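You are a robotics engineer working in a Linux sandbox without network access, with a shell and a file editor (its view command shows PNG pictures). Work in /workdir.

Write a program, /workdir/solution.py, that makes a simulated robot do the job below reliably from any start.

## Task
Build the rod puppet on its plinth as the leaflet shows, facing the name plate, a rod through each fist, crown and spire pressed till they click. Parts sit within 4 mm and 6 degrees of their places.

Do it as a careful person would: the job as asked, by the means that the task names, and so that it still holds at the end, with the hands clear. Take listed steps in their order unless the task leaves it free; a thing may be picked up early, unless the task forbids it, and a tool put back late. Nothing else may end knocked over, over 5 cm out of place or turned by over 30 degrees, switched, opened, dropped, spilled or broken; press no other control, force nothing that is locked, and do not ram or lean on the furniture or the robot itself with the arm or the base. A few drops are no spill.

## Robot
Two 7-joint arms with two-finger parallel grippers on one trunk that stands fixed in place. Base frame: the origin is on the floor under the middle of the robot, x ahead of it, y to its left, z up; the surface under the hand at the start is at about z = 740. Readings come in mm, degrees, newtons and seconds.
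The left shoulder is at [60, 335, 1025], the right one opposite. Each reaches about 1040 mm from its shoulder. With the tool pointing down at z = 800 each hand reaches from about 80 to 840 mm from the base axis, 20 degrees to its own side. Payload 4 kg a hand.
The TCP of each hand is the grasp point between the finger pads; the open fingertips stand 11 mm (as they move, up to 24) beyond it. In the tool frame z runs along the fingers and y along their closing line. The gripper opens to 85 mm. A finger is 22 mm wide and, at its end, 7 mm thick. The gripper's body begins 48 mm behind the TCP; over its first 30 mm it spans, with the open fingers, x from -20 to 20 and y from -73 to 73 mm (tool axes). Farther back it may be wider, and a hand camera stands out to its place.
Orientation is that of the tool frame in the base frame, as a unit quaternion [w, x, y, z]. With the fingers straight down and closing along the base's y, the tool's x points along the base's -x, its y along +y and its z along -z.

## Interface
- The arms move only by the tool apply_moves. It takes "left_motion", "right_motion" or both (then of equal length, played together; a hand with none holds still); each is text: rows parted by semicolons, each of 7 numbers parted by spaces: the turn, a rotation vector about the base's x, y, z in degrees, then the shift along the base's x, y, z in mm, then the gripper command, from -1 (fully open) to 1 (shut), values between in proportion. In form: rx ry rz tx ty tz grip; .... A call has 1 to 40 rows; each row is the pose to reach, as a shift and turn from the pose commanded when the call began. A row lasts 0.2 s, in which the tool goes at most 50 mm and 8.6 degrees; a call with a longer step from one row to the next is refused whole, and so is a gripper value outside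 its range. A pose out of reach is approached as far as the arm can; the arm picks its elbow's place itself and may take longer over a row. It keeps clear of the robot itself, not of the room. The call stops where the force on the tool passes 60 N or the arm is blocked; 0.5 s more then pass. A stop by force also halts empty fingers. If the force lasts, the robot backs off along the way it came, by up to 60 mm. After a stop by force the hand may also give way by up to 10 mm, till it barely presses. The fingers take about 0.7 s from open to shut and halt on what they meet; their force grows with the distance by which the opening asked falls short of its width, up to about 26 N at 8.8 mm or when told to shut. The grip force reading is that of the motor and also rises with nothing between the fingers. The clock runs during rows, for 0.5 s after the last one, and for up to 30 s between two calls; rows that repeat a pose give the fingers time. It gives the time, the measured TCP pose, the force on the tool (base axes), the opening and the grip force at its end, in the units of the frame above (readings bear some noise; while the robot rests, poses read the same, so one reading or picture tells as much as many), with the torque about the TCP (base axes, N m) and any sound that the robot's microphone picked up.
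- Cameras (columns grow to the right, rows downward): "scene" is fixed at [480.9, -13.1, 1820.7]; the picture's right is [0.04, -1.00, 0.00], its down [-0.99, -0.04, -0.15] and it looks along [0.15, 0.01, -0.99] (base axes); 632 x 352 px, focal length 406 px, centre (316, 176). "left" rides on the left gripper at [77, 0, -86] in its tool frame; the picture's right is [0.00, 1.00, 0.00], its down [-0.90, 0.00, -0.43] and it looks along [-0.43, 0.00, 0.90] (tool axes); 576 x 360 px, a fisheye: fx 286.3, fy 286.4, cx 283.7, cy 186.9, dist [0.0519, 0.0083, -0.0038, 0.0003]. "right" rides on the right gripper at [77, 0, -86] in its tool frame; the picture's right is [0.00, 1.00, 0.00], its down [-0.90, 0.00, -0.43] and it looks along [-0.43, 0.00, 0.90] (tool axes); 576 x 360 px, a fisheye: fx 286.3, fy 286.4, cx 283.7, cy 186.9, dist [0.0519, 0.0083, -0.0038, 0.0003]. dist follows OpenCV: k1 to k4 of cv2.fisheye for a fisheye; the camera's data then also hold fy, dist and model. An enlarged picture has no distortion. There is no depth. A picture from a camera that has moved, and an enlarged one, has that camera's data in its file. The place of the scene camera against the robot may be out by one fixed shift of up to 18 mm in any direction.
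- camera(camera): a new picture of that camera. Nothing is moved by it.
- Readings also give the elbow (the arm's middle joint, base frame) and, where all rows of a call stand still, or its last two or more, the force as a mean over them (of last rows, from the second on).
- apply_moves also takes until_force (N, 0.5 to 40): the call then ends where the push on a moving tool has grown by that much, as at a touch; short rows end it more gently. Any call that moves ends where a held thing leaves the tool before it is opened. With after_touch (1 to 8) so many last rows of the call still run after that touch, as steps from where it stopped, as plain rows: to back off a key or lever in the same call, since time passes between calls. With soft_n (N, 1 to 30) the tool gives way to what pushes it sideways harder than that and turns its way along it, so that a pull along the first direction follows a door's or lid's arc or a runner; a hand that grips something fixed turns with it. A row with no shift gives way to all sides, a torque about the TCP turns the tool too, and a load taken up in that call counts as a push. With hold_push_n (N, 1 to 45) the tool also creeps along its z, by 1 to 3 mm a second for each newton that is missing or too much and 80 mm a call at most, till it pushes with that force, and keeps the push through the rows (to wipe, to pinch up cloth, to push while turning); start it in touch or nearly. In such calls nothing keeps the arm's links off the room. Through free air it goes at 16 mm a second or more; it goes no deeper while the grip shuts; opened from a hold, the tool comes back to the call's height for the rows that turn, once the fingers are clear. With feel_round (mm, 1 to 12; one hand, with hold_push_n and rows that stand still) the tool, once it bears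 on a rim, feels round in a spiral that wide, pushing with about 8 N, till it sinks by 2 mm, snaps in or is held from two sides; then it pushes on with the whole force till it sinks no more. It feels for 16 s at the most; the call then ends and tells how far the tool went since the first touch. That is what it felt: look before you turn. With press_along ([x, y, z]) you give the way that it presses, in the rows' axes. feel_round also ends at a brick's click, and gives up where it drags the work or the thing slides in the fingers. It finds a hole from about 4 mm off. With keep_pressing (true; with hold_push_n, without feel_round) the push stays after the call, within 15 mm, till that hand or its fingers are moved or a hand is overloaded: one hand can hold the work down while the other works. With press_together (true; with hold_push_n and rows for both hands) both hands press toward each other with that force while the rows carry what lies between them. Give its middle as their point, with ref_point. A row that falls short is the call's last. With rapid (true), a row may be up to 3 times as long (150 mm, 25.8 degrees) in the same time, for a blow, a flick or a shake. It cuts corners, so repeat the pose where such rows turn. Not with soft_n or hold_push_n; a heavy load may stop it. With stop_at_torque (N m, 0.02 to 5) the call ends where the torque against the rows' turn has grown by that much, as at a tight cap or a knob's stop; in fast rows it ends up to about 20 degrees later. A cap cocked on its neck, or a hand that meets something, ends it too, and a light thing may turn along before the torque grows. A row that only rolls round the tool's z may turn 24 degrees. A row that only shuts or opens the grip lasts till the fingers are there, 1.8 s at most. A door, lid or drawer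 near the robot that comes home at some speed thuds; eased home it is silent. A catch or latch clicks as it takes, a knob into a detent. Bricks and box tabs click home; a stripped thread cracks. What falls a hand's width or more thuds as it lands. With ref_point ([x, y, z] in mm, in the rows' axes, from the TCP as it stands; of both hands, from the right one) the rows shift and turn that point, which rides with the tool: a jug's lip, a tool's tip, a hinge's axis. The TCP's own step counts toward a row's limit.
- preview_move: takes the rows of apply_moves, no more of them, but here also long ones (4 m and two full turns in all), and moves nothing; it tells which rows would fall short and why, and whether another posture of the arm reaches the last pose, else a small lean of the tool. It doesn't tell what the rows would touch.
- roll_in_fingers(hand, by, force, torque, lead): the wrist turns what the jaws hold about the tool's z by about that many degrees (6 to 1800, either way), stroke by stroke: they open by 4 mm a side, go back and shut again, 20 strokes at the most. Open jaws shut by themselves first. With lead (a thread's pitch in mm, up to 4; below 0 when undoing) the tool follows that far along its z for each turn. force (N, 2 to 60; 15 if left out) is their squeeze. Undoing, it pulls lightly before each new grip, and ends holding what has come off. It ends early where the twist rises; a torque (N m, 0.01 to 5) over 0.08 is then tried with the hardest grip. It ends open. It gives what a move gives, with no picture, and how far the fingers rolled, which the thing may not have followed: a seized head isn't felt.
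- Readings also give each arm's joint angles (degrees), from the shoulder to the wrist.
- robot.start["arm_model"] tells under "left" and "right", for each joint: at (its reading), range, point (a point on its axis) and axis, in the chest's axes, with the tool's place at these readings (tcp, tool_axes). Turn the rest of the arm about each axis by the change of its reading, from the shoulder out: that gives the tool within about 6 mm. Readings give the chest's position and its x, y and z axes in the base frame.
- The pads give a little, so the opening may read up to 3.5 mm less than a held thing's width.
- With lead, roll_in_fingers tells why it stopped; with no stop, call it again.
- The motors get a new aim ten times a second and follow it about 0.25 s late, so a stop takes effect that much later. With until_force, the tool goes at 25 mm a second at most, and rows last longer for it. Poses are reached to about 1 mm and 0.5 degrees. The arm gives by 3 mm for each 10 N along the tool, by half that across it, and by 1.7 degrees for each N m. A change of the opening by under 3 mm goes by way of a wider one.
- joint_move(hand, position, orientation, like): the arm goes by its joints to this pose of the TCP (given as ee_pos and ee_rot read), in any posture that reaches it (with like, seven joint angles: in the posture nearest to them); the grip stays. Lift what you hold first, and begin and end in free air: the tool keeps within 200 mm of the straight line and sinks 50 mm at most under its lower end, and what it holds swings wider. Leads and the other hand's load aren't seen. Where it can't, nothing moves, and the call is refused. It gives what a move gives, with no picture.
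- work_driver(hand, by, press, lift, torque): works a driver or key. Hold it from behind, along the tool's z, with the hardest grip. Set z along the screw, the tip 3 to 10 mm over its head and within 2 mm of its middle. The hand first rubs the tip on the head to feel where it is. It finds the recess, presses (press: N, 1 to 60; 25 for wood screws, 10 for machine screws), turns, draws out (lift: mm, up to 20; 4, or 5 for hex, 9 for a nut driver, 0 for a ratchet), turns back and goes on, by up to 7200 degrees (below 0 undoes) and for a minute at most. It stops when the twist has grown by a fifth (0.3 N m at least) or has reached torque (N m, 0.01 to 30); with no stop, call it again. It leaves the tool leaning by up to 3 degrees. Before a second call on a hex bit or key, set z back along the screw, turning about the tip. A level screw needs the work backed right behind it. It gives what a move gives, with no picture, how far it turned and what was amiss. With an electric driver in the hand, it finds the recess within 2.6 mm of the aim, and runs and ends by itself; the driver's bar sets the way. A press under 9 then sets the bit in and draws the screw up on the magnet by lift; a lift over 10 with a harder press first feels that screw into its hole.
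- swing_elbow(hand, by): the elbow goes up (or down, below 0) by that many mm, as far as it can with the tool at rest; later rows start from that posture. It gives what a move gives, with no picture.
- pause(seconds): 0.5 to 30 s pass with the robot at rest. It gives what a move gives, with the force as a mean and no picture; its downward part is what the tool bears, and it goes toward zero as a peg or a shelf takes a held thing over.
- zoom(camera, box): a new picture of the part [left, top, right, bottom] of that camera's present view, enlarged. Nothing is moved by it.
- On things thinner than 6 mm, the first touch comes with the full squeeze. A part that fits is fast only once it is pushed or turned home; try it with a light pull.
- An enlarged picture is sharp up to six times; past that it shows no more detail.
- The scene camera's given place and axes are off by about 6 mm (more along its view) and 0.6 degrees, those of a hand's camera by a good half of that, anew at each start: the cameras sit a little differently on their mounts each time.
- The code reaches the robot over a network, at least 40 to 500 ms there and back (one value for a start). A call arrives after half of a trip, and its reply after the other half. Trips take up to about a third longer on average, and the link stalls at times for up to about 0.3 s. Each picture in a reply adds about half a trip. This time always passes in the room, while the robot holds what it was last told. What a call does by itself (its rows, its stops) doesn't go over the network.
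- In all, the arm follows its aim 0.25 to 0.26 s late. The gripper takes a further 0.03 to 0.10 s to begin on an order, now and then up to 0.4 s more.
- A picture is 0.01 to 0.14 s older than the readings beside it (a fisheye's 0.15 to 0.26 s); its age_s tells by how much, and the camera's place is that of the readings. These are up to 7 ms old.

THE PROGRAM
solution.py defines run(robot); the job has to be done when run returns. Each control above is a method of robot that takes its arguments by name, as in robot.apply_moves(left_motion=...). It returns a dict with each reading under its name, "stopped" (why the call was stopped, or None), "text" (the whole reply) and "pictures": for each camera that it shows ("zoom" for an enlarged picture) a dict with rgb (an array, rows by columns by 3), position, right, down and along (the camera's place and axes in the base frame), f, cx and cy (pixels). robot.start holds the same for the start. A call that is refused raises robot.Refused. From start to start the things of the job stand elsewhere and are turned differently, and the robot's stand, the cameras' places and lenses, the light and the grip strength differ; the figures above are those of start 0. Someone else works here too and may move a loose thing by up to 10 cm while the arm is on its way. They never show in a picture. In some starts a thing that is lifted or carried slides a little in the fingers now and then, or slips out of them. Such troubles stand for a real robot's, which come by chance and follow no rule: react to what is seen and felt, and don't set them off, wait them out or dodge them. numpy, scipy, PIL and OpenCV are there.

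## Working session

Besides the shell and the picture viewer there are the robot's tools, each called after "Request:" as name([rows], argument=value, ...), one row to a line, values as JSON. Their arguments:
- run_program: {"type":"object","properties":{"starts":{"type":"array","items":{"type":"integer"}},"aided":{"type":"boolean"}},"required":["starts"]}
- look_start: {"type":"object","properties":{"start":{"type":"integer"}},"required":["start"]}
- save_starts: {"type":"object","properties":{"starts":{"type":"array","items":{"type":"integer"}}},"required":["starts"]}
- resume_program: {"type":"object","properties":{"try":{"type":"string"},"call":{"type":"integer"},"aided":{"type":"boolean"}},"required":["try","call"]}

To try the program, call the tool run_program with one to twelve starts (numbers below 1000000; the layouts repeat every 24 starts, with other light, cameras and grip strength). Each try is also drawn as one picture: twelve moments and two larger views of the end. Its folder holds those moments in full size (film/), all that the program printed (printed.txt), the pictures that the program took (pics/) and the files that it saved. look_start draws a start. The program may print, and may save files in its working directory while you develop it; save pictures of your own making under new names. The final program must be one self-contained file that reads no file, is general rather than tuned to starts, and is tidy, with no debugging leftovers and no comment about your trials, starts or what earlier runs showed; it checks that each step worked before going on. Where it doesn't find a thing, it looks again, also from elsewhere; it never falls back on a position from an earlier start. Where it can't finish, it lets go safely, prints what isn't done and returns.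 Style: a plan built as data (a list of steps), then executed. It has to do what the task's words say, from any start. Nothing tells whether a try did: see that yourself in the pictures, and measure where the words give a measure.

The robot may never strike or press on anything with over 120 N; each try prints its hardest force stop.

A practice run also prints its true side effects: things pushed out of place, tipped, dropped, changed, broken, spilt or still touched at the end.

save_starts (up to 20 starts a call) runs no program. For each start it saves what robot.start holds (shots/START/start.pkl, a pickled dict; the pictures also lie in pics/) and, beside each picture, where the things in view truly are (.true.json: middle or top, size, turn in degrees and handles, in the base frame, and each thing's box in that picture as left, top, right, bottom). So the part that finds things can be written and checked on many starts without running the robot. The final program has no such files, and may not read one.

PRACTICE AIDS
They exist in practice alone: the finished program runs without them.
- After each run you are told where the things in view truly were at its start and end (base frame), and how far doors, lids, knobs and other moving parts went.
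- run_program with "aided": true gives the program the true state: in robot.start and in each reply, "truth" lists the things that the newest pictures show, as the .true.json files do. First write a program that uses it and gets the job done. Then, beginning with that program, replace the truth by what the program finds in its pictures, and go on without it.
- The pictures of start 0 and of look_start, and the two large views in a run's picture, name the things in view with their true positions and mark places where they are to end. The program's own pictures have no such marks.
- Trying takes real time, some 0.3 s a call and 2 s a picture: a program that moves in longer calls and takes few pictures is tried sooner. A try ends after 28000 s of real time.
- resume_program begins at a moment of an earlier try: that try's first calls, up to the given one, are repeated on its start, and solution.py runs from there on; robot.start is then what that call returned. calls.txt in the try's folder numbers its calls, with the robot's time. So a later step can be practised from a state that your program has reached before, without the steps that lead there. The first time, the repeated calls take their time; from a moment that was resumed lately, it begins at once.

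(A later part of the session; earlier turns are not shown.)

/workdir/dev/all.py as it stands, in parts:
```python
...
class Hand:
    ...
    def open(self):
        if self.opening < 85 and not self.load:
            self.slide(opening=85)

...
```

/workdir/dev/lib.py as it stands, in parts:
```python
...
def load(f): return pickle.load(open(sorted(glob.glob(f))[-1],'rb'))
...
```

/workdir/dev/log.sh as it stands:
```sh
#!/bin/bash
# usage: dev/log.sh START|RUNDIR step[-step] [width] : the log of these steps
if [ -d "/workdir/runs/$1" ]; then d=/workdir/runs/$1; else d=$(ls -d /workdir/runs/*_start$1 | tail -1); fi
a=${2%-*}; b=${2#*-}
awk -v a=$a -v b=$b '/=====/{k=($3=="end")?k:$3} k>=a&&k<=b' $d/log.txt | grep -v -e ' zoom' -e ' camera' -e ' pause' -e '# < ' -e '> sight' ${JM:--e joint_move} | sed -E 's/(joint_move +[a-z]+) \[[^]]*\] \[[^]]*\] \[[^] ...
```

```bash
cd /workdir; cat dev/v.py; python3 dev/v.py 025_start72 72 after
```

```text
# usage: v.py RUN LOOK [before|after] [views]   draws a recorded look
from lib import *
def cams_of(run):
    return scene_cams(run)[0]
def draw(run,n,which='after',pick=None,size=400,out='dev/t.png',cols=4,names=None):
    run=run if '/' in run else (f'runs/{run}' if '_' in run else rundir(run))
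    cams={k:Cam0(k) for k in('left','right')}
    for c in cams.values(): c.colour_table=np.full((64,64,64),1023,np.uint16)
    V,B,d=get_look(run,n,cams)
    if which=='after':
        for k,T in d.get('after',{}).items(): B[k].pose=T
    bodies=[B[k] for k in names or d.get('after',{})] if which!='none' else []
    ims=[]
    for v in (V if pick is None else [V[i] for i in pick]):
        v.rgb=(255*(v.rgb/255.)**.7).astype('u1')
        im=overlay(v,bodies,[b for b in B.values() if b not in bodies]);k=size/max(im.shape[:2]);im=cv2.resize(im,None,fx=k,fy=k,interpolation=cv2.INTER_AREA)
        if v.pose[2,1]>0: im=im[::-1,::-1]
        c=np.zeros((size,size,3),'u1');c[:im.shape[0],:im.shape[1]]=im;cv2.putText(c,v.camera.name,(4,14),0,.5,(255,0,255));ims.append(c)
    cols=min(cols,len(ims));ims+=[ims[0]*0]*(-len(ims)%cols)
    cv2.imwrite(out,np.vstack([np.hstack(ims[i:i+cols]) for i in range(0,len(ims),cols)])[...,::-1])
if __name__=='__main__':
    a=sys.argv;draw(a[1],int(a[2]),a[3] if len(a)>3 else 'after',[int(i) for i in a[4].split(',')] if len(a)>4 else None,size=int(a[5]) if len(a)>5 else 340)
```

View /workdir/dev/t.png

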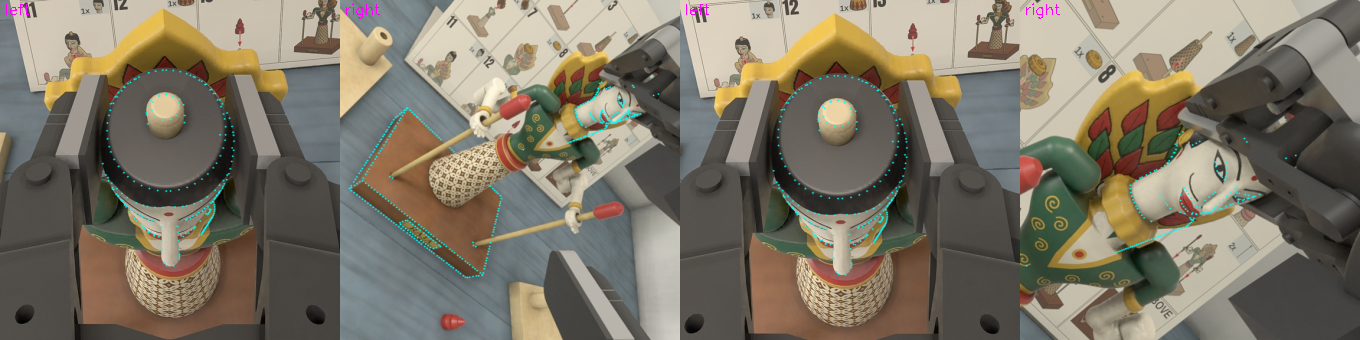

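```bash
cd /workdir; dev/log.sh 91 5 150 | head -70
```

```text
===== 5 collar call 493 sim 1092 real 1084 cpu 238 mem 432
494 1094s mv L 2r 0 0 0 0 0 0 -1 -> [811.7,145,857.3] [0.9,-0.6,0.4] 84.8 
> pickings collar
> watch left
look 34: collar m=0.79 L=342 d=[-0.5 -0.9 1 ] r=[-0.2 0.6 0 ] E=[-0.8 1 0 ] tilt 0/0
grasp at [-12 1 23] z=[0.86 -0.07 -0.5 ] y=[-0.08 -1 0 ] w=33.6; world z=[-0.08 0.86 -0.5 ]
> grip right collar
505 1114s mv R 5r -0.2 0.6 0 -1.9 20.8 -11.4 0 -> [566.1,203.4,785.1] [-0.1,0.7,-0.6] 43.6 
506 1117s mv R 8r 0 0 0 -2.4 27.6 -16.1 0 5 -> [564.1,230.8,767.8] [0.7,-0.1,0.1] 43.6 
507 1119s mv R 6r 0 0 0 -0.7 7.8 -3.8 0 5 -> [564.6,239.3,763.5] [0.9,-0.3,0.4] 43.6 
508 1120s mv R 2r 0 0 0 0 0 0 1 -> [564.7,239.2,763.7] [-0.3,0.6,0] 33.3 
509 1124s mv R 12r 0 0 0 0 0 65 1 -> [563.5,239.7,829.3] [-1,0.4,-0.6] 33.3 
> fit_part collar right
> watch left
> enter collar right centre rod
SLID [-0.2 0.4 0.9] 1 deg
look 35: collar m=0.78 L=499 d=[-0.3 -0.5 0.8] r=[0.3 -0.2 -2.1] E=[-0 1 1.7] tilt 2/0
look 35: centre rod m=0.77 L=75 d=[-0.2 0.2 0 ] r=[-0.1 -0.1 -0 ] E=[-0.2 0.8 -0.3] tilt 0/0
doubt 0.61
520 1148s mv R 11r -1.4 0.8 0 0.1 1.4 -27.4 1 4 -> [703.5,-53.7,1001.8] [0.2,-0.3,-0.4] 33.3 
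look 36: collar m=0.78 L=499 d=[0.4 0.2 0.5] r=[0.2 0.1 -0.4] E=[0.2 1.5 2.6] tilt 0/2
look 36: centre rod m=0.50 L=81 d=[-6.8 -1.9 -0.1] r=[0.9 -3.4 0.1] E=[-6.8 -1.5 -0.5] tilt 4/0
!! sight Lost the centre rod can't be made out
526 1155s mv R 7r 0 0 0 0 0 27.4 1 10 -> [703.8,-55.1,1029.6] [-0.3,0.2,0] 33.3 
surveyed; missing: []
> fit_part collar right
> watch left
> enter collar right centre rod
look 37: collar m=0.77 L=519 d=[-0.6 -0.1 -1.1] r=[0.1 0.6 -1.2] E=[-0.4 1.5 1.9] tilt 0/2
look 37: centre rod m=0.52 L=142 d=[6.6 -1.8 0.5] r=[0.9 3.3 0.5] E=[-1.1 -2.2 1.1] tilt 1/0
!! sight Lost the centre rod can't be made out
605 1299s mv R 2r 0 0 0 0 0 0 1 10 -> [702.6,-55.2,1029.6] [0.2,0.7,0.1] 33.3 
surveyed; missing: []
> fit_part collar right
> watch left
> enter collar right centre rod
look 38: collar m=0.78 L=521 d=[0.5 -0.2 0.1] r=[-0.3 0 -0.8] E=[0.1 1.2 1.1] tilt 1/2
look 38: centre rod m=0.51 L=144 d=[0.1 0 0 ] r=[-0 0 0] E=[-1 -2.8 1.1] tilt 1/0
!! sight Lost the centre rod can't be made out
680 1457s mv R 2r 0 0 0 0 0 0 1 10 -> [702.6,-56.4,1030.4] [0.2,0.1,-0.4] 33.3 
surveyed; missing: []
> fit_part collar right
> watch left
> enter collar right centre rod
look 39: collar m=0.78 L=489 d=[-0.2 0.2 0.9] r=[-0.1 -0.4 -0.9] E=[-0 2.1 2.2] tilt 1/2
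look 39: centre rod m=0.45 L=34 d=[0.1 -1.8 -0 ] r=[0.9 0.1 0.1] E=[-1.1 -3.9 1.1] tilt 2/0
look 39: plinth m=0.69 L=712 d=[0.7 -0.6 -0.1] r=[0 0 0.2] E=[-0.8 0.2 1 ] yaw0 tilt 0/0
!! sight Lost the centre rod can't be made out
757 1608s mv R 2r 0 0 0 0 0 0 1 10 -> [703.1,-49,1030.6] [-0.8,-0.1,0.8] 33.3 
> set_down right
762 1622s mv R 10r 0 0 0 0 0 -33 1 4 -> [549.5,120.5,781.9] [0.7,-0.3,-0.1] 33.3 
763 1625s mv R 21r 0 0 0 0 0 -20 1 4 -> [550.3,119.4,772.2] [-0.6,-0.1,0.3] 33.3 TOUCH 14
764 1627s mv R 3r 0 0 0 0 0 0 0 -> [549.7,120.2,772.1] [0.6,0.1,-1.1] 43.6 
765 1629s mv R 7r 0 0 0 5.9 -7.1 23.2 0 8 -> [555.5,113.3,794.4] [-0.6,1.4,-0.2] 43.6 
766 1631s mv R 4r 0 0 0 9.5 -11.4 37.2 0 -> [565.9,100.7,831.5] [-0.1,0.1,-0.3] 43.6 
767 1632s mv R 2r 0 0 0 0 0 0 -1 -> [565.8,100.7,831.2] [0.4,-0.3,-0.7] 85.2 
surveyed; missing: []
> pickings collar
> watch left
look 40: collar m=0.84 L=327 d=[0.1 -0.1 0.4] r=[-0.3 1.1 0.7] E=[0 1.3 0.8] tilt 1/180
grasp at [-5 2 28] z=[0.24 -0.09 -0.97] y=[-0.35 -0.94 0 ] w=33.6; world z=[0.23 0.06 -0.97]
> grip right collar
834 1766s mv R 6r -0.3 1.1 0.7 7.5 1.8 -23.5 0 -> [557.1,114.6,808.9] [-0.1,1,0.5] 44 
835 1769s mv R 8r 0 0 0 7.3 2 -31.1 0 5 -> [564.4,116,776.4] [-0.7,0,0.6] 44 
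836 1770s mv R 5r 0 0 0 1.4 1.1 -7.4 0 5 -> [566.4,117.4,769.7] [0.4,0,-0.4] 44 
837 1772s mv R 2r 0 0 0 0 0 0 1 -> [566.5,117.4,770.2] [-0.2,0.5,-1] 33.5 
838 1775s mv R 12r 0 0 0 0 0 65 1 -> [565.7,117.6,834.5] [0.3,-0.3,0.1] 33.5 
> fit_part collar right
> watch left
> enter collar right centre rod
```

```bash
cd /workdir; dev/log.sh 78 1 150 | head -60
```

```text
===== 1 skirt call 132 sim 283 real 305 cpu 78 mem 433
133 288s mv L 2r 0 0 0 0 0 0 -1 -> [640.2,-57.9,877.7] [-1.4,-0.4,0.1] 85.3 
> pickings skirt
> watch right
look 5: skirt m=0.92 L=711 d=[-1.2 0 -0.3] r=[0.1 0.2 -0.3] E=[0.5 0.6 0.5] tilt 0/0
grasp at [-1 1 56] z=[0.71 -0.5 -0.5 ] y=[-0.57 -0.82 0 ] w=55.4; world z=[0.84 0.21 -0.5 ]
> grip left skirt
143 316s mv L 6r 0.1 0.2 -0.3 19.8 5.5 -12.7 -0.5 -> [507.4,58.6,815.9] [0.2,0,-0.8] 65.2 
144 318s mv L 8r 0 0 0 26.8 6.7 -16.1 -0.5 5 -> [534.1,65.5,799.1] [-0.5,0,-0.4] 65.2 
145 320s mv L 5r 0 0 0 6.2 1.8 -3.3 -0.5 5 -> [540.5,67.8,797.6] [0,-0.3,-0.5] 65.2 
146 322s mv L 2r 0 0 0 0 0 0 1 -> [540.3,67.6,797.7] [0.4,0.5,2.7] 55.1 
147 325s mv L 12r 0 0 0 0 0 65 1 -> [540,67.5,862.1] [-1.3,0.9,-0.6] 55.1 
> fit_part skirt left
> watch right
> enter skirt left centre rod
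look 6: skirt m=0.88 L=1008 d=[-0.2 0.4 0.7] r=[-0.2 -0.1 -0.2] E=[0 0.4 0.9] tilt 0/0
look 6: centre rod m=0.90 L=493 d=[-0.2 1.5 0.1] r=[-0.8 -0.1 0.1] E=[0.1 1.1 0.4] tilt 1/0
doubt 2.12
156 342s mv L 10r 0.2 0.2 0 -0.1 2.1 -26.7 1 4 -> [713.7,-54,1038.5] [0.7,1.2,0] 55.1 
look 7: skirt m=0.91 L=1011 d=[0.1 0.2 -0.1] r=[0.1 0.1 -0.1] E=[-0.3 0.2 1.3] tilt 0/0
look 7: centre rod m=0.93 L=470 d=[-0 0.1 0 ] r=[-0 -0 -0] E=[-0 1.4 -0 ] tilt 1/0
doubt 1.81
> watch right
look 8: skirt m=0.90 L=1895 d=[0.2 -0.3 -0.6] r=[-0 -0 -1.1] E=[-0.1 -0.2 0.6] tilt 0/0
look 8: centre rod m=0.93 L=966 d=[0.4 -1.3 0.4] r=[0.8 0.2 -0.1] E=[0.3 0.1 0.2] tilt 0/0
doubt 0.18
170 366s mv L 5r -0.1 -0.1 0 0.9 -2.6 -6.6 1 4 -> [716,-57,1031] [0.5,-0.4,-0.4] 55.1 
171 368s mv L 4r 0.2 0.1 0 -0.4 0.1 -2.6 1 4 -> [715.8,-57.6,1029.3] [0.8,-0.2,-1.3] 55.1 
173 373s mv L 17r -0.2 -0.1 0.1 -0.3 0.4 -8.2 1 4 -> [714.5,-57.3,1020] [0.6,0,-1.5] 55.1 
174 377s mv L 40r 0.1 0.1 0 0.3 -0.2 -185.6 1 4 -> [714.9,-56,946.6] [-0.4,0.3,-0.7] 55.1 {'left hand out of reach,approached as far as the arm can': 
> settle skirt left
175 380s mv L 40r 0.1 0.2 0.2 0.1 -0.6 -66.9 1 4 -> [714.9,-56.5,938.4] [-0.6,0.1,-0.9] 55.1 {'left hand out of reach,approached as far as the arm can
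look 9: skirt m=0.88 L=765 d=[0.1 -0.4 -0.2] r=[-0.1 -0.1 -0.2] E=[0.2 0 0.4] tilt 0/1
look 9: centre rod m=0.96 L=234 d=[-0.1 -0.4 0 ] r=[0.3 -0 -0.1] E=[0.3 -1 -0.3] tilt 0/0
doubt 5.82
181 395s mv L 40r 0.2 0.3 0 0 -0.7 57.6 1 4 -> [716.1,-56.9,996] [-1,-0.5,-0.3] 55.1 
182 399s mv L 40r -0.2 0 -0.1 -0.5 -0.3 -143.9 1 5 -> [715.4,-57.9,939] [-0.5,0.1,-0.6] 55.1 {'left hand out of reach,approached as far as the arm can
look 10: skirt m=0.89 L=765 d=[0.1 -0.3 0 ] r=[-0.1 -0.1 0.2] E=[0.7 -0.7 0.1] tilt 0/0
look 10: centre rod m=0.96 L=235 d=[-0.1 0.1 0 ] r=[0 -0 -0.1] E=[0.1 -1.6 -0.3] tilt 0/0
doubt 5.81
188 414s mv L 40r -0.1 0.1 0 -0.4 0 58.1 1 5 -> [714.6,-57.3,997.9] [-1.1,-0.7,-0.8] 55.1 
189 418s mv L 40r 0.1 0.1 0 0.1 -0.2 -145.1 1 8 -> [714,-57.4,938.6] [-0.4,-0.6,-1.1] 55.1 {'left hand out of reach,approached as far as the arm can':
look 11: skirt m=0.89 L=755 d=[0.2 -0.4 0.1] r=[0.1 -0.1 -0.2] E=[0.4 -0.7 0.4] tilt 0/0
look 11: centre rod m=0.95 L=233 d=[0.3 0.6 0 ] r=[-0.2 0.2 -0.1] E=[0.3 -1.6 -0.3] tilt 0/0
doubt 5.82
195 433s mv L 40r 0 0.2 0 0.3 0.1 57.6 1 8 -> [713.8,-57.5,996] [-0.2,0.4,-0.1] 54.6 
!! settle Trouble the skirt sticks above its seat
196 449s mv L 40r 0 0 0 0 0 412.3 1 10 -> [712.8,-56.3,1387.8] [1,0.4,-0.9] 54.6 {'left hand out of reach,approached as far as the arm can': 'row 38 (
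> fit_part skirt left
> watch right
> enter skirt left centre rod
look 12: skirt m=0.88 L=1013 d=[-0.1 0.8 -0.8] r=[-0.1 -0.2 -0.3] E=[0.3 -0.9 -0.3] tilt 0/0
look 12: centre rod m=0.85 L=508 d=[-0.1 2.9 0.2] r=[-1.4 -0 -0.1] E=[0.2 0.8 -0.1] tilt 1/0
doubt 2.10
206 475s mv L 10r 0.1 0.1 0 0.4 4.2 -25 1 4 -> [715.8,-53.8,1040.2] [-0.3,-0.4,-0.5] 54.6 
look 13: skirt m=0.90 L=1023 d=[-0.1 0.4 0.2] r=[-0.1 -0 0.3] E=[0.6 -0.1 0.1] tilt 0/0
look 13: centre rod m=0.87 L=477 d=[0 0.2 0.1] r=[-0.1 -0 0 ] E=[0.3 1.8 -0.3] tilt 1/0
doubt 1.93
> watch right
look 14: skirt m=0.89 L=1966 d=[-0.1 0 0.1] r=[0 -0 0.1] E=[0.5 -0.1 0.2] tilt 0/0
```

```bash
cd /workdir; grep -n -E '^(15[0-9]|174|175|196) ' runs/025_start78/log.txt | grep -v -e zoom -e pause | cut -c1-700; cat src/30_kin.py; python3 - <<'EOF'
import pickle
s=pickle.load(open('/workdir/runs/025_start78/state_01.pkl','rb'))['start']
for j in s['arm_model']['left']['joints'] if 'joints' in s['arm_model']['left'] else s['arm_model']['left'].items(): print(j)
EOF
python3 dev/v.py 025_start91 36 after
```

```text
182:150 332s joint_move  left [715.0, -57.0, 1065.0] [0.04, 0.86, -0.07, 0.5] [23.0, 38.0, -31.0, 83.0, -87.0, -43.0, 84.0] -> [715.3, -56.5, 1065.0] [0.2, 0.0, -0.4] 55.1 1 
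194:156 342s apply_moves L 10r 0.2 0.2 0.0 -0.1 2.1 -26.7 1.0 4.0 -> [713.7, -54.0, 1038.5] [0.7, 1.2, 0.0] 55.1 
222:174 377s apply_moves L 40r 0.1 0.1 0.0 0.3 -0.2 -185.6 1.0 4.0 -> [714.9, -56.0, 946.6] [-0.4, 0.3, -0.7] 55.1 {'left hand out of reach, approached as far as the arm can': 'row 17 (row 17: the arm would meet the other arm; short by 5.0 mm and 0.0 degrees)'}
224:175 380s apply_moves L 40r 0.1 0.2 0.2 0.1 -0.6 -66.9 1.0 4.0 -> [714.9, -56.5, 938.4] [-0.6, 0.1, -0.9] 55.1 {'left hand out of reach, approached as far as the arm can': 'row 6 (row 6: the arm would meet the other arm; short by 3.0 mm and 0.0 degrees)'}
262:196 449s apply_moves L 40r 0.0 0.0 0.0 0.0 0.0 412.3 1.0 10 -> [712.8, -56.3, 1387.8] [1.0, 0.4, -0.9] 54.6 {'left hand out of reach, approached as far as the arm can': 'row 38 (row 38: joint 4 at its end (1 is at the shoulder); short by 11.0 mm and 0.0 degrees)'}

# -------------------------------------------------------------------------------------- kinematics

UPPER_LINK, LOWER_LINK, WRIST_TO_TCP = 420.8, 314.4, 309.6
SWIVELS = np.arange(-60, 101, 10.0)


def _spin(axis, degrees):
    """Rotations about the y (1) or z (2) axis."""
    c, s = np.cos(np.radians(degrees)), np.sin(np.radians(degrees))
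    i, j = (axis + 1) % 3, (axis + 2) % 3
    R = np.zeros(np.shape(degrees) + (3, 3))
    R[..., axis, axis], R[..., i, i], R[..., j, j], R[..., j, i], R[..., i, j] = 1, c, c, s, -s
    return R


def _zyz(R):
    return np.degrees(np.stack([np.arctan2(R[..., 1, 2], R[..., 0, 2]),
                                np.arccos(np.clip(R[..., 2, 2], -1, 1)),
                                np.arctan2(R[..., 2, 1], -R[..., 2, 0])], -1))


def wrap(degrees):
    return (degrees + 180) % 360 - 180


class Chain:
    """An arm as ball shoulder, hinged elbow and ball wrist: near enough to plan postures with."""

    def __init__(self, model, chest):
        points, axes = np.array(model["point"]), np.array(model["axis"])
        self.shoulder = np.array([*points[0, :2], 0.0]) + chest
        self.outward = np.sign(points[0, 1])
        self.limits = np.array(model["range"])
        along = {0: Z, 2: points[3] - points[1], 4: points[5] - points[3], 6: points[6] - points[5]}
        self.signs = np.array([np.sign(axes[i] @ along[i]) if i in along else 1 for i in range(7)])
        self.flange = np.eye(3)
        bare = self.forward(np.array(model["at"]))[0][:3, :3]
        self.flange = rot(Z * round(rotvec(bare.T @ np.array(model["tool_axes"]).T)[2] / 90) * 90)

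    def forward(self, q):
        """Tool pose, elbow and wrist at these joint angles."""
        a = q * self.signs
        R = _spin(2, a[..., 0]) @ _spin(1, a[..., 1]) @ _spin(2, a[..., 2])
        elbow = self.shoulder + UPPER_LINK * R[..., 2]
        R = R @ _spin(1, a[..., 3])
        wrist = elbow + LOWER_LINK * R[..., 2]
        R = R @ _spin(2, a[..., 4]) @ _spin(1, a[..., 5]) @ _spin(2, a[..., 6]) @ self.flange
        return pose(wrist + WRIST_TO_TCP * R[..., 2], R), elbow, wrist

    def postures(self, T):
        """Joint angles [..., posture, 7] for every elbow swivel and either bend of the wrist."""
        T = T[..., None, :, :]
        span = T[..., :3, 3] - WRIST_TO_TCP * T[..., :3, 2] - self.shoulder
        d = np.clip(norm(span, axis=-1, keepdims=True), 150, UPPER_LINK + LOWER_LINK - 0.01)
        along = unit(span)
        up = unit(Z - along * along[..., 2:])
        side = np.cross(up, along) * self.outward
        foot = (UPPER_LINK ** 2 - LOWER_LINK ** 2 + d ** 2) / (2 * d)
        swivel = np.radians(SWIVELS)[:, None]
        elbow = foot * along + np.sqrt(UPPER_LINK ** 2 - foot ** 2) * (np.cos(swivel) * up + np.sin(swivel) * side)
        fore = d * along - elbow
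        hinge = np.cross(elbow, fore)
        wrist = _zyz(np.swapaxes(axes_from(fore, hinge), -1, -2) @ T[..., :3, :3] @ self.flange.T)
        q = np.concatenate([_zyz(axes_from(elbow, hinge)), angle(elbow, fore)[..., None], wrist], -1)
        flipped = q * [1, 1, 1, 1, 1, -1, 1] + [0, 0, 0, 0, 180, 0, 180]
        return wrap(np.concatenate([q, flipped], -2) * self.signs)

    def strain(self, q):
        """0 for an easy posture, growing towards joint limits and singular postures; inf past them."""
        room = np.minimum(q - self.limits[:, 0], self.limits[:, 1] - q)
        cost = np.sum(np.clip(1 - room / [25, 20, 25, 30, 30, 20, 30], 0, None) ** 2, -1) * 3
        cost += 4 * np.clip(1 - abs(q[..., 5]) / 40, 0, None) ** 2 + 3 * np.clip(1 - q[..., 1] / 25, 0, None) ** 2
        cost += 2 * (q[..., 4] / 150) ** 4 + 8 * np.clip(1 - q[..., 3] / 45, 0, None) ** 2
        return np.where(room.min(-1) < 5, np.inf, cost)

('at', [-9.36, 28.1, -42.04, 79.9, 18.74, 79.06, 147.17])
('range', [[-175.0, 175.0], [-126.0, 126.0], [-175.0, 175.0], [2.0, 145.0], [-175.0, 175.0], [-117.0, 117.0], [-175.0, 175.0]])
('point', [[60.0, 330.0, -128.4], [59.1, 335.3, 0.0], [155.9, 357.7, 185.6], [250.7, 368.5, 373.2], [419.7, 252.3, 335.7], [507.0, 195.8, 315.6], [507.0, 195.6, 148.1]])
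('axis', [[0.0, 0.0, -1.0], [-0.1626, 0.9867, 0.0], [0.4648, 0.0766, 0.8821], [0.4621, 0.8288, -0.3154], [0.8251, -0.5322, -0.1896], [0.5421, 0.8403, 0.0001], [0.0002, 0.0, -1.0]])
('slides', [False, False, False, False, False, False, False])
('tcp', [507.0, 195.6, 6.1])
('tool_axes', [[-1.0, -0.0001, -0.0002], [-0.0001, 1.0, 0.0], [0.0002, 0.0, -1.0]])
```

View /workdir/dev/t.png

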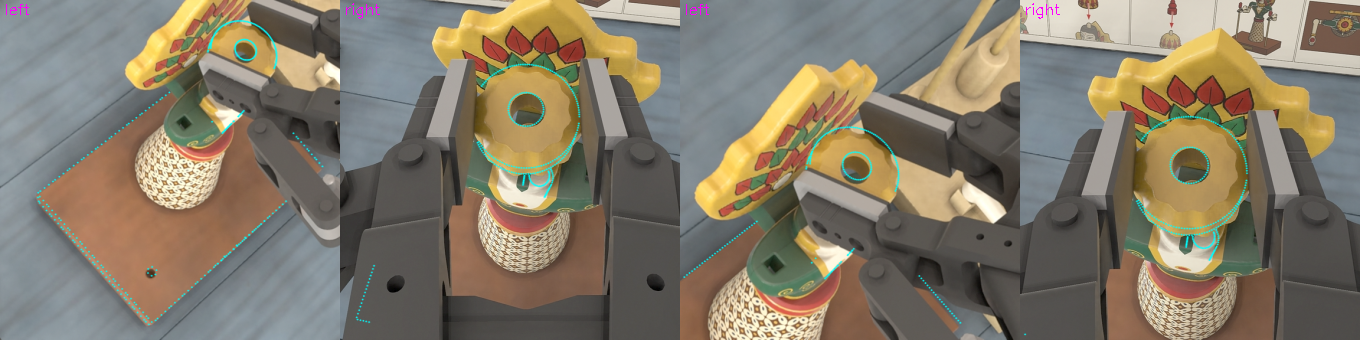

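```bash
cd /workdir; grep -h 'out of reach' runs/02[15]*/log.txt | sed -E 's/.*as the arm can.: .row [0-9]+ .row [0-9]+: //; s/; short.*//' | sort | uniq -c; grep -c 'out of reach' runs/025*/log.txt; dev/log.sh 91 6-9 150 | grep -v -e 'mv . .*-> .*\] [0-9.]* $' -e '^doubt' | cut -c1-140 | head -120
```

```text
      2 joint 4 at its end (1 is at the shoulder)
     16 the arm would meet the other arm
runs/025_start72/log.txt:0
runs/025_start78/log.txt:13
runs/025_start81/log.txt:0
runs/025_start89/log.txt:0
runs/025_start91/log.txt:5
runs/025_start94/log.txt:0
===== 6 left upper arm call 901 sim 1889 real 2047 cpu 371 mem 463
> pickings left upper arm
> watch left
look 49: left upper arm m=0.90 L=433 d=[0.5 0.2 0.3] r=[0.2 -1.2 -0.1] E=[-0.1 0.2 1.7] yaw0 tilt 90/90
grasp at [10 21 3] z=[0.02 -0.98 -0.21] y=[0.95 -0.04 0.3 ] w=31.3; world z=[0.12 -0.17 -0.98]
> grip right left upper arm
!! grip Lost the fingers didn't close on the left upper arm
surveyed; missing: []
> pickings left upper arm
> watch left
look 50: left upper arm m=0.88 L=457 d=[1 0.8 -0.1] r=[0.2 -0.4 0 ] E=[0.1 0.1 1.3] yaw+0 tilt 90/90
grasp at [9 20 2] z=[0.04 -0.98 -0.2 ] y=[0.95 -0.02 0.3 ] w=31.2; world z=[0.14 -0.15 -0.98]
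> grip right left upper arm
> hand_over right
look 51: left upper arm m=0.77 L=517 d=[-0.5 1.1 -0.4] r=[-0.3 0.7 0.3] E=[0.5 1 0.5] yaw0 tilt 74/74
grasp at [40 -19 -38] z=[0.5 0.87 0 ] y=[0 0 1] w=15.0; world z=[-0.23 -0.82 0.52]
> grip left left upper arm
> fit_part left upper arm left
> watch right
> enter left upper arm left torso
look 52: left upper arm m=0.83 L=630 d=[-0.6 -0.5 0.6] r=[-0.2 0.4 0.5] E=[-0.8 0.6 0.9] yaw+0 tilt 0/0
look 52: torso m=0.82 L=609 d=[0.5 -0.1 0.2] r=[0.2 -0.1 0.7] E=[-0.5 1.1 0.7] yaw0 tilt 0/0
look 53: left upper arm m=0.78 L=568 d=[0.2 0 0.1] r=[0.2 -0.1 -0.1] E=[0.1 1 0.9] yaw+1 tilt 0/0
look 53: torso m=0.81 L=493 d=[0.9 0 0.3] r=[0.2 0.5 -0.5] E=[-0.2 1.1 0.6] yaw-1 tilt 0/0
> watch right
look 54: left upper arm m=0.80 L=1362 d=[-0.3 0.3 0.1] r=[-0 0.2 0.3] E=[-0.3 1.4 0.9] yaw+1 tilt 0/0
look 54: torso m=0.81 L=1378 d=[0.5 0.5 0.5] r=[-0.1 -0.2 0.3] E=[-0.6 1.4 0.6] yaw-1 tilt 0/0
> settle left upper arm left
1046 2196s mv L 19r 0.2 0 0.4 -0.2 0 -11.9 1 2.5 -> [685.3,-116.6,893.9] [0.7,0.3,1] 14.8 TOUCH 17
> check left upper arm
look 55: left upper arm m=0.84 L=762 d=[-0.4 1 -0.9] r=[2 -0.2 -0.2] E=[-1.2 2 0.9] yaw-1 tilt 2/3
look 55: torso m=0.84 L=695 d=[-0.2 -0.2 0.3] r=[-0.4 -0.1 -0 ] E=[-1.3 1.1 0.5] yaw-1 tilt 0/0
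===== 7 right upper arm call 1054 sim 2203 real 2399 cpu 442 mem 463
> pickings right upper arm
> watch left
look 56: right upper arm m=0.88 L=492 d=[1 0 0.2] r=[-0 0.3 -0.1] E=[0.5 -1 1.5] yaw+0 tilt 89/90
grasp at [49 20 -37] z=[-0.03 -1 0 ] y=[0 -0 1] w=15.0; world z=[-0.01 0 -1 ]
> grip right right upper arm
> fit_part right upper arm right
> watch left
!! fit_part NoWay the right hand finds no clear way
> fit_part right upper arm right
> watch left
!! fit_part NoWay the right hand finds no clear way
> fit_part right upper arm right
> watch left
!! fit_part NoWay the right hand finds no clear way
> fit_part right upper arm right
> watch left
!! fit_part NoWay the right hand finds no clear way
> set_down right
1082 2397s mv R 21r 0 0 0 0 0 -20 1 4 -> [514.6,-501.6,770] [0.3,-0.1,-0.1] 14.8 TOUCH 13
surveyed; missing: []
> pickings right upper arm
> watch left
look 57: right upper arm m=0.92 L=536 d=[0.5 0.2 -0.3] r=[0.2 0.5 0.1] E=[-0.2 -0.5 1.9] yaw0 tilt 90/90
grasp at [44 21 -37] z=[0.2 -0.98 0 ] y=[0 -0 1] w=15.0; world z=[-0.1 -0.18 -0.98]
> grip right right upper arm
> fit_part right upper arm right
> watch left
> enter right upper arm right torso
look 58: right upper arm m=0.84 L=630 d=[0.4 0.7 0.6] r=[-0.3 -0.6 0.4] E=[-0.8 1.8 0.4] yaw+0 tilt 1/1
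look 58: torso m=0.84 L=633 d=[-0.2 -0.5 0.1] r=[-0.3 -0.6 0.5] E=[-0.6 0.9 0.3] yaw0 tilt 1/0
look 59: right upper arm m=0.81 L=618 d=[0.5 -0.2 -0.9] r=[0.2 0.5 -0.4] E=[-1.1 1.2 -0 ] yaw+0 tilt 1/1
look 59: torso m=0.82 L=490 d=[0.2 -0.9 0.6] r=[-0.6 -0.4 -0.3] E=[-0.9 0.6 0.8] yaw-1 tilt 2/0
> settle right upper arm right
1180 2602s mv R 19r 0.3 0 0.4 -0.1 -0.1 -12.1 1 2.5 -> [703.7,18,893.3] [-0.9,-1.1,0.8] 15.2 TOUCH 17
> check right upper arm
look 60: right upper arm m=0.88 L=917 d=[0.1 -0.5 -0 ] r=[-0.7 1.9 -0.8] E=[-0.4 1 0.3] yaw0 tilt 2/2
look 60: torso m=0.88 L=431 d=[0.2 -0.9 0 ] r=[0.2 0.7 0.9] E=[-0.2 0.9 0.3] yaw-1 tilt 1/0
===== 8 left forearm call 1188 sim 2608 real 2885 cpu 599 mem 463
> pickings left forearm
> watch right
look 61: left forearm m=0.93 L=421 d=[1.3 0.1 -0 ] r=[0.3 -0.3 -0 ] E=[0.5 0.5 0.8] yaw+0 tilt 3/3
grasp at [0 -34 19] z=[0 0.5 -0.87] y=[-1 0 -0] w=12.4; world z=[0.54 -0.11 -0.84]
> grip left left forearm
> fit_part left forearm left
> watch right
> enter left forearm left left upper arm
look 62: left forearm m=0.78 L=625 d=[-0.5 0.7 0.4] r=[0.3 0.8 0.8] E=[0.3 1.7 0.5] yaw+0 tilt 1/1
look 62: left upper arm m=0.92 L=948 d=[1.4 -0.6 -0.2] r=[0.3 0.1 1.1] E=[0.4 1.2 0.3] yaw-1 tilt 3/3
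look 63: left forearm m=0.76 L=590 d=[0.3 -0.2 -0.3] r=[-0 0 -0.6] E=[0.5 1.3 0.7] yaw0 tilt 3/3
look 63: left upper arm m=0.92 L=696 d=[1.2 -0.4 -0.1] r=[-0.2 0 -0 ] E=[0.6 1.3 0.4] yaw-1 tilt 2/3
> settle left forearm left
1226 2692s mv L 18r 0 -0.3 -0.7 0.1 0.9 -11.7 1 2.5 -> [667.9,-121.5,918.3] [0,0.3,0.7] 10.7 TOUCH 18
> check left forearm
look 64: left forearm m=0.92 L=836 d=[0.4 0.3 0.5] r=[-0.3 -3.4 0.2] E=[-0 1 0.7] yaw+0 tilt 5/5
look 64: left upper arm m=0.88 L=712 d=[0.9 -0.5 -0.2] r=[0.4 -0.6 -0.3] E=[0.3 1.2 0.3] yaw+0 tilt 3/3
===== 9 right forearm call 1234 sim 2699 real 3000 cpu 617 mem 463
> pickings right forearm
> watch right
look 65: right forearm m=0.95 L=425 d=[1.1 0.3 -0.5] r=[0.4 -0.4 0 ] E=[0.2 0.6 0.8] yaw+0 tilt 3/3
grasp at [-8 -30 20] z=[0.48 0.26 -0.84] y=[-0.87 0 -0.5 ] w=12.4; world z=[0.2 -0.53 -0.82]
> grip left right forearm
> fit_part right forearm left
> watch right
> enter right forearm left right upper arm
look 66: right forearm m=0.77 L=834 d=[0.4 1.4 0.1] r=[-0.7 1.1 -2.5] E=[-0.2 0.7 0.1] yaw-2 tilt 1/2
look 66: right upper arm m=0.93 L=575 d=[1.1 -0.7 -0 ] r=[-0.7 1.3 0.4] E=[1 0.4 0.1] yaw-1 tilt 3/3
look 66: plinth m=0.92 L=1972 d=[-0.8 -0.7 -0.1] r=[0 -0.1 -0 ] E=[-0.6 0.1 -0.1] yaw0 tilt 0/0
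look 67: right forearm m=0.78 L=762 d=[-0.1 -0.1 0 ] r=[-1.4 0.2 1.3] E=[-0.1 0.3 0.1] yaw-1 tilt 4/4
look 67: right upper arm m=0.88 L=412 d=[1.8 -0.6 0.3] r=[0 0.2 0.1] E=[1.1 0.3 0.2] yaw0 tilt 3/3
> settle right forearm left
1271 2770s mv L 3r 0 0 0 0 0 0 0.5 -> [696.7,28,917.5] [-0.5,0,-0.3] 21.9 {'heard': 'thud'}
> check right forearm
look 68: right forearm m=0.28 L=922 d=[-0.9 0.2 4.2] r=[-2.9 -0.3 1.3] E=[-24.8 14.9 117.9] yaw+155 tilt 5/178
look 68: right upper arm m=0.15 L=467 d=[4.5 -4.7 -0.5] r=[-1 -0.1 -2.5] E=[14.8 94.2 -0.7] yaw+174 tilt 4/3
look 68: plinth m=0.87 L=1982 d=[0.2 1.4 -0.2] r=[-0 -0 0] E=[-0.3 1.5 -0.3] yaw0 tilt 0/0
!! check Lost the right forearm doesn't stand in its place
surveyed; missing: []
> pickings right forearm
!! pickings NoWay no hand can pick up the right forearm
> make_room right forearm
!! make_room Lost no hand can get at the right forearm
surveyed; missing: ['right forearm']
> pickings right forearm
!! pickings Lost the right forearm wasn't found
surveyed; missing: ['right forearm']
> pickings right forearm
!! pickings Lost the right forearm wasn't found
```

```bash
cd /workdir; dev/log.sh 91 9 170 | sed -n 8,32p; python3 dev/v.py 025_start91 67 after; cp dev/t.png dev/t2.png;  python3 dev/v.py 025_start91 68 none; python3 -c "
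import cv2,numpy as np
cv2.imwrite('dev/t.png',np.vstack([cv2.imread('dev/t2.png'),cv2.imread('dev/t.png')]))"
```

```text
1246 2719s mv L 6r 0.4 -0.4 0 5.6 -13.5 -20.8 0.5 -> [620.8,-237.7,831.2] [-0.8,-0.8,-0.1] 22.9 
1247 2722s mv L 8r 0 0 0 6.5 -17 -26.3 0.5 5 -> [627.7,-256.1,804.4] [-0.1,-0.6,0.3] 22.9 
1248 2723s mv L 5r 0 0 0 0.7 -3.1 -6.9 0.5 5 -> [627.5,-257.7,796.6] [-0.1,-0.5,0.3] 22.9 
1249 2725s mv L 2r 0 0 0 0 0 0 1 -> [627.6,-257.7,797.9] [-0.3,-0.9,0.6] 14.9 
1250 2728s mv L 12r 0 0 0 0 0 65 1 -> [627.1,-258.8,863] [-0.2,0.3,0.5] 14.9 
> fit_part right forearm left
> watch right
> enter right forearm left right upper arm
look 66: right forearm m=0.77 L=834 d=[0.4 1.4 0.1] r=[-0.7 1.1 -2.5] E=[-0.2 0.7 0.1] yaw-2 tilt 1/2
look 66: right upper arm m=0.93 L=575 d=[1.1 -0.7 -0 ] r=[-0.7 1.3 0.4] E=[1 0.4 0.1] yaw-1 tilt 3/3
look 66: plinth m=0.92 L=1972 d=[-0.8 -0.7 -0.1] r=[0 -0.1 -0 ] E=[-0.6 0.1 -0.1] yaw0 tilt 0/0
doubt 0.25
1260 2750s mv L 11r -1.7 0.6 2.1 -1.8 -1.1 -27.2 1 2.5 -> [696.8,29,947.8] [1.3,0.3,-0.9] 14.9 
look 67: right forearm m=0.78 L=762 d=[-0.1 -0.1 0 ] r=[-1.4 0.2 1.3] E=[-0.1 0.3 0.1] yaw-1 tilt 4/4
look 67: right upper arm m=0.88 L=412 d=[1.8 -0.6 0.3] r=[0 0.2 0.1] E=[1.1 0.3 0.2] yaw0 tilt 3/3
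doubt 0.22
1266 2756s mv L 5r 1.3 -0.2 -0.9 0.2 -0.5 -6.9 1 2.5 -> [696.5,29,941.3] [-0.1,-0.6,-0.2] 14.9 
1267 2758s mv L 5r 0.2 0.2 -0.3 0.2 -0.2 -3.3 1 2.5 -> [696.5,28.9,938.4] [0,0.1,-0.4] 14.9 
1269 2764s mv L 17r 0.3 0.2 0.2 -0.1 -0.4 -8.3 1 2.5 -> [696.4,28.8,929.4] [-0.3,-0.3,-0.3] 14.9 
> settle right forearm left
1270 2768s mv L 18r 0 -0.3 0.4 -0.3 -0.6 -11.8 1 2.5 -> [696.9,27.9,917.8] [0,-0.7,1] 11.4 
1271 2770s mv L 3r 0 0 0 0 0 0 0.5 -> [696.7,28,917.5] [-0.5,0,-0.3] 21.9 {'heard': 'thud'}
1272 2772s mv L 7r 0 0 0 -4.5 12.8 21 0.5 8 -> [691.5,41.4,938.5] [-0.8,-0.7,0.3] 21.9 
1273 2773s mv L 4r 0 0 0 -7.3 20.5 33.5 0.5 -> [685.9,61,971.1] [-0.4,0.7,0.1] 21.9 
> check right forearm
```

View /workdir/dev/t.png

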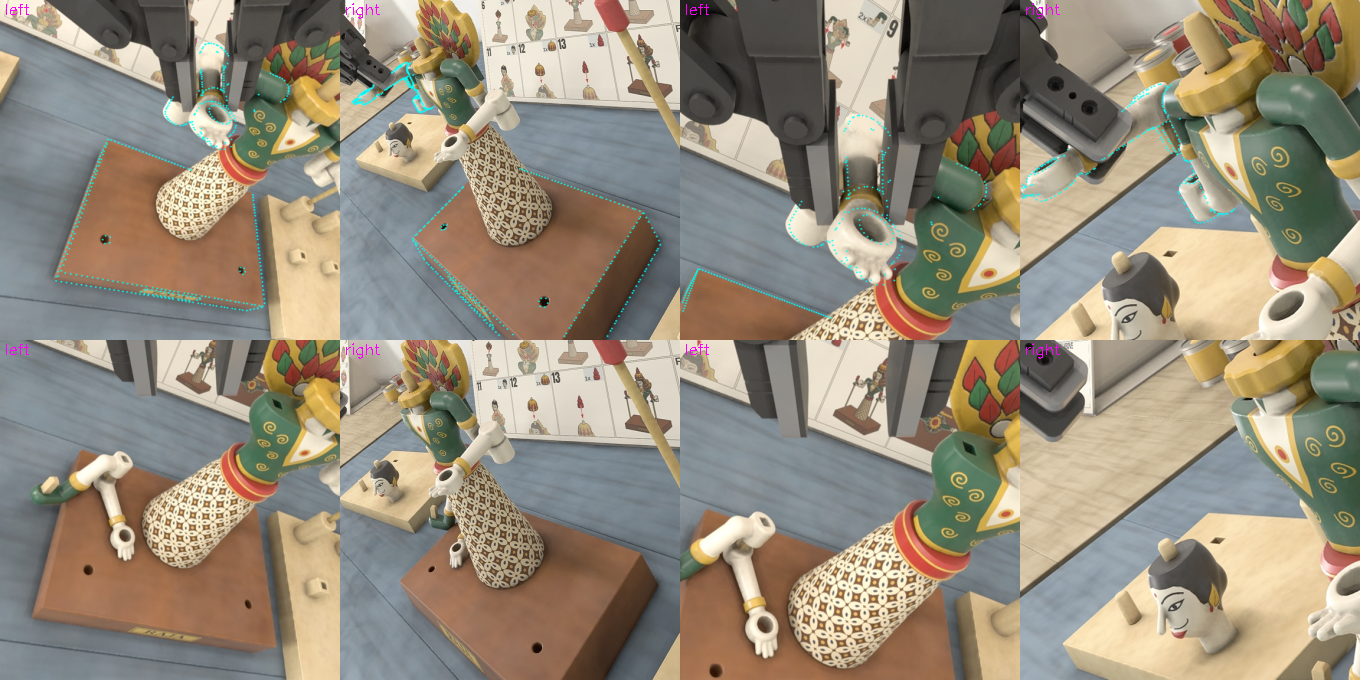

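```bash
cd /workdir; JM="-e xxxxx" dev/log.sh 89 3 170 | cut -c1-150 | head -50; grep -n -B1 -A1 REFUSED runs/025_start*/log.txt | grep REFUSED | cut -c1-330 | head -12; grep -n "def tenon" -A6 src/20_shapes.py
```

```text
===== 3 torso call 232 sim 538 real 554 cpu 129 mem 432
233 544s mv R 2r 0 0 0 0 0 0 -1 -> [630.7,-59.1,956] [0.2,-0.3,0.7] 85.2 
> pickings torso
> watch right
234 555s jm right -> [643.1,-55,1134.3] [-1.5,-0.6,0.5] 85.2 1 
235 558s jm right -> [200.8,251.9,1091.8] [-0.2,-0.2,-0.9] 85.2 1 
236 562s jm right -> [565.7,244.9,887.6] [-0.1,0.3,-0.3] 85.2 0 
239 567s jm left -> [781.3,186.3,1103.1] [-0.5,-1.3,0.5] 85.2 2 
240 570s jm left -> [700.8,282.9,877.3] [-0.2,-0.1,0.1] 85.2 2 
look 15: torso m=0.88 L=1037 d=[0 1.1 -0.3] r=[-0.2 0.1 -0.1] E=[0.8 -0 1.2] yaw+0 tilt 0/0
grasp at [0 0 51] z=[0 -0 -1] y=[1 -0 -0] w=75.6; world z=[0 -0 -1]
> grip left torso
244 575s mv L 6r -0.2 0.1 -0.1 0.3 1.3 -25.2 -1 -> [701.1,283.1,852.2] [0,0,-0.1] 85.2 
245 577s mv L 8r 0 0 0 0.1 -0.1 -32 -1 5 -> [700.9,283,819.6] [-0.4,0.8,0.8] 85.2 
246 579s mv L 5r 0 0 0 0.4 1 -7.6 -1 5 -> [701.7,284.5,812] [-0.1,-0.6,-0.5] 85.2 
247 581s mv L 2r 0 0 0 0 0 0 1 -> [701.5,284.4,812.8] [-0.6,-0.7,2.6] 75.8 
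248 585s mv L 12r 0 0 0 0 0 65 1 -> [702,284.1,876.9] [0.1,-0.6,-0.2] 75.6 
> hand_over left
249 589s jm left -> [504.9,-95.3,1045.9] [0.4,-1.3,0.7] 75.6 3 
250 591s jm left -> [519.8,-110.2,999.5] [-0.5,0.2,0.1] 75.6 2 
!! hand_over NoWay the right hand finds no clear way
> hand_over left
!! hand_over NoWay the right hand finds no clear way
> hand_over left
!! hand_over NoWay the right hand finds no clear way
> hand_over left
!! hand_over NoWay the right hand finds no clear way
> set_down left
251 625s jm right -> [417.7,20.5,872.8] [0.1,0.3,-0.2] 85.2 3 
252 627s jm right -> [456.6,-166.4,811.6] [0.3,-0.4,-0.8] 85.2 6 
253 630s jm right -> [431.9,-331,859.5] [0.4,0.4,-0.4] 85.2 4 
254 632s jm right -> [485.7,-318.9,1045.2] [0.4,0.2,0.5] 85.2 6 
255 635s jm left -> [643.9,251.8,896.2] [-0.2,0.2,-1.3] 75.6 1 
256 637s jm left -> [683.1,467.8,836.5] [-0.3,-0.9,-0.5] 75.6 0 
257 640s mv L 10r 0 0 0 0 0 -33 1 4 -> [682.3,467.1,802.1] [0.3,0.1,-0.5] 75.6 
258 644s mv L 21r 0 0 0 0 0 -20 1 4 -> [682.9,467.2,793] [-0.3,0.4,0.4] 75.6 TOUCH 15
259 645s mv L 3r 0 0 0 0 0 0 -1 -> [683,467.2,793] [0.3,0.7,0.3] 85.2 
260 647s mv L 7r 0 0 0 -0.1 -0.2 25 -1 8 -> [683.5,467.6,819.2] [0.4,-0.4,-1] 85.2 
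261 649s mv L 4r 0 0 0 -0.2 -0.3 40 -1 -> [682.2,467.3,858.1] [0,0.2,0.6] 85.2 
262 654s jm left -> [487.8,191.2,1057] [-0.1,-0.4,-0.7] 85.2 5 
265 661s jm right -> [510.9,-448.1,1059.5] [-1,0.2,0.4] 85.2 4 
268 665s jm left -> [568,63.9,1064] [-0.5,0.4,0.6] 85.2 2 
272 670s jm left -> [601.6,50.1,1017.9] [-0.3,-0.8,-0.4] 85.2 1 
273 674s jm left -> [604.8,-24.5,1097.3] [-0.3,0.3,0.1] 85.2 2 
278 680s jm left -> [441,-119.8,1072.4] [-0.6,-0.4,0.7] 85.2 2 
282 686s jm left -> [467.7,12.7,1008.9] [0.1,0.2,0.7] 85.2 1 
283 690s jm left -> [472.7,168.7,1043.5] [-0.4,-0.3,-0.3] 85.2 5 
286 695s jm right -> [588,-238.4,1095.5] [-0.1,0.5,0.4] 85.2 1 
290 700s jm right -> [564.7,-64.2,1090.9] [0,-0.4,0.4] 85.2 1 
295 707s jm right -> [534,-145.4,987.8] [-0.7,0.1,-0.1] 85.2 1 
runs/025_start72/log.txt:482:REFUSED joint_move right [600.0, 244.0, 1126.0] [0.75, -0.64, 0.15, -0.07] [16.0, 50.0, -29.0, 89.0, 51.0, -51.0, -114.0] it found no way there; nothing moved
runs/025_start72/log.txt:535:REFUSED joint_move left [749.0, 148.0, 1692.0] [0.81, 0.02, 0.56, -0.15] [-1.0, 24.0, -41.0, 37.0, -108.0, -16.0, -55.0] it found no way there; nothing moved
runs/025_start72/log.txt:537:REFUSED joint_move left [816.0, -120.0, 1381.0] [0.69, 0.21, 0.68, -0.09] [17.0, 43.0, -47.0, 46.0, -85.0, -27.0, -54.0] it found no way there; nothing moved
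runs/025_start72/log.txt:840:REFUSED joint_move right [810.0, -374.0, 1029.0] [0.33, 0.04, 0.9, -0.27] [-7.0, 48.0, -40.0, 67.0, -98.0, -67.0, -54.0] it found no way there; nothing moved
runs/025_start72/log.txt:841:REFUSED joint_move right [824.0, -381.0, 1208.0] [0.58, 0.01, 0.8, -0.18] [10.0, 27.0, 8.0, 84.0, -84.0, -19.0, -89.0] it found no way there; nothing moved
runs/025_start72/log.txt:916:REFUSED joint_move right [621.0, 77.0, 841.0] [0.12, -0.01, 0.97, 0.23] [-2.0, 66.0, -67.0, 80.0, -115.0, -44.0, -70.0] it found no way there; nothing moved
runs/025_start72/log.txt:918:REFUSED joint_move right [665.0, 117.0, 837.0] [0.19, 0.03, 0.92, 0.33] [1.0, 65.0, -55.0, 83.0, -103.0, -20.0, -87.0] it found no way there; nothing moved
runs/025_start72/log.txt:1318:REFUSED joint_move left [751.0, -96.0, 1051.0] [0.04, 0.85, -0.09, 0.52] [17.0, 51.0, -52.0, 74.0, -72.0, -55.0, 89.0] it found no way there; nothing moved
runs/025_start78/log.txt:355:REFUSED joint_move left [793.0, -143.0, 1398.0] [0.31, 0.71, -0.17, 0.6] [35.0, 39.0, 19.0, 39.0, -59.0, 25.0, 32.0] it found no way there; nothing moved
runs/025_start78/log.txt:356:REFUSED joint_move left [793.0, -143.0, 1398.0] [0.31, 0.71, -0.17, 0.6] [35.0, 39.0, 19.0, 39.0, -59.0, 25.0, 32.0] it found no way there; nothing moved
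runs/025_start78/log.txt:791:REFUSED joint_move left [704.0, -54.0, 1030.0] [0.07, 0.86, -0.11, 0.5] [20.0, 39.0, -32.0, 91.0, -75.0, -37.0, 74.0] it found no way there; nothing moved
runs/025_start78/log.txt:792:REFUSED joint_move left [704.0, -54.0, 1030.0] [0.07, 0.86, -0.11, 0.5] [20.0, 39.0, -32.0, 91.0, -75.0, -37.0, 74.0] it found no way there; nothing moved
52:def tenon(half_x, half_y, length, colour=WOOD):
53-    return stack(SQUARE, [(-length, half_x - 1, half_y - 1), (2 - length, half_x, half_y), (1, half_x, half_y)], colour)
54-
55-
56-def hole(section, x, y, z, half_x, half_y=None, facing=1):
57-    """The rim of a hole in a level face that looks up (1) or down (-1)."""
58-    rim = np.c_[section * [half_x, half_y or half_x] + [x, y], np.full(len(section), z)]
```

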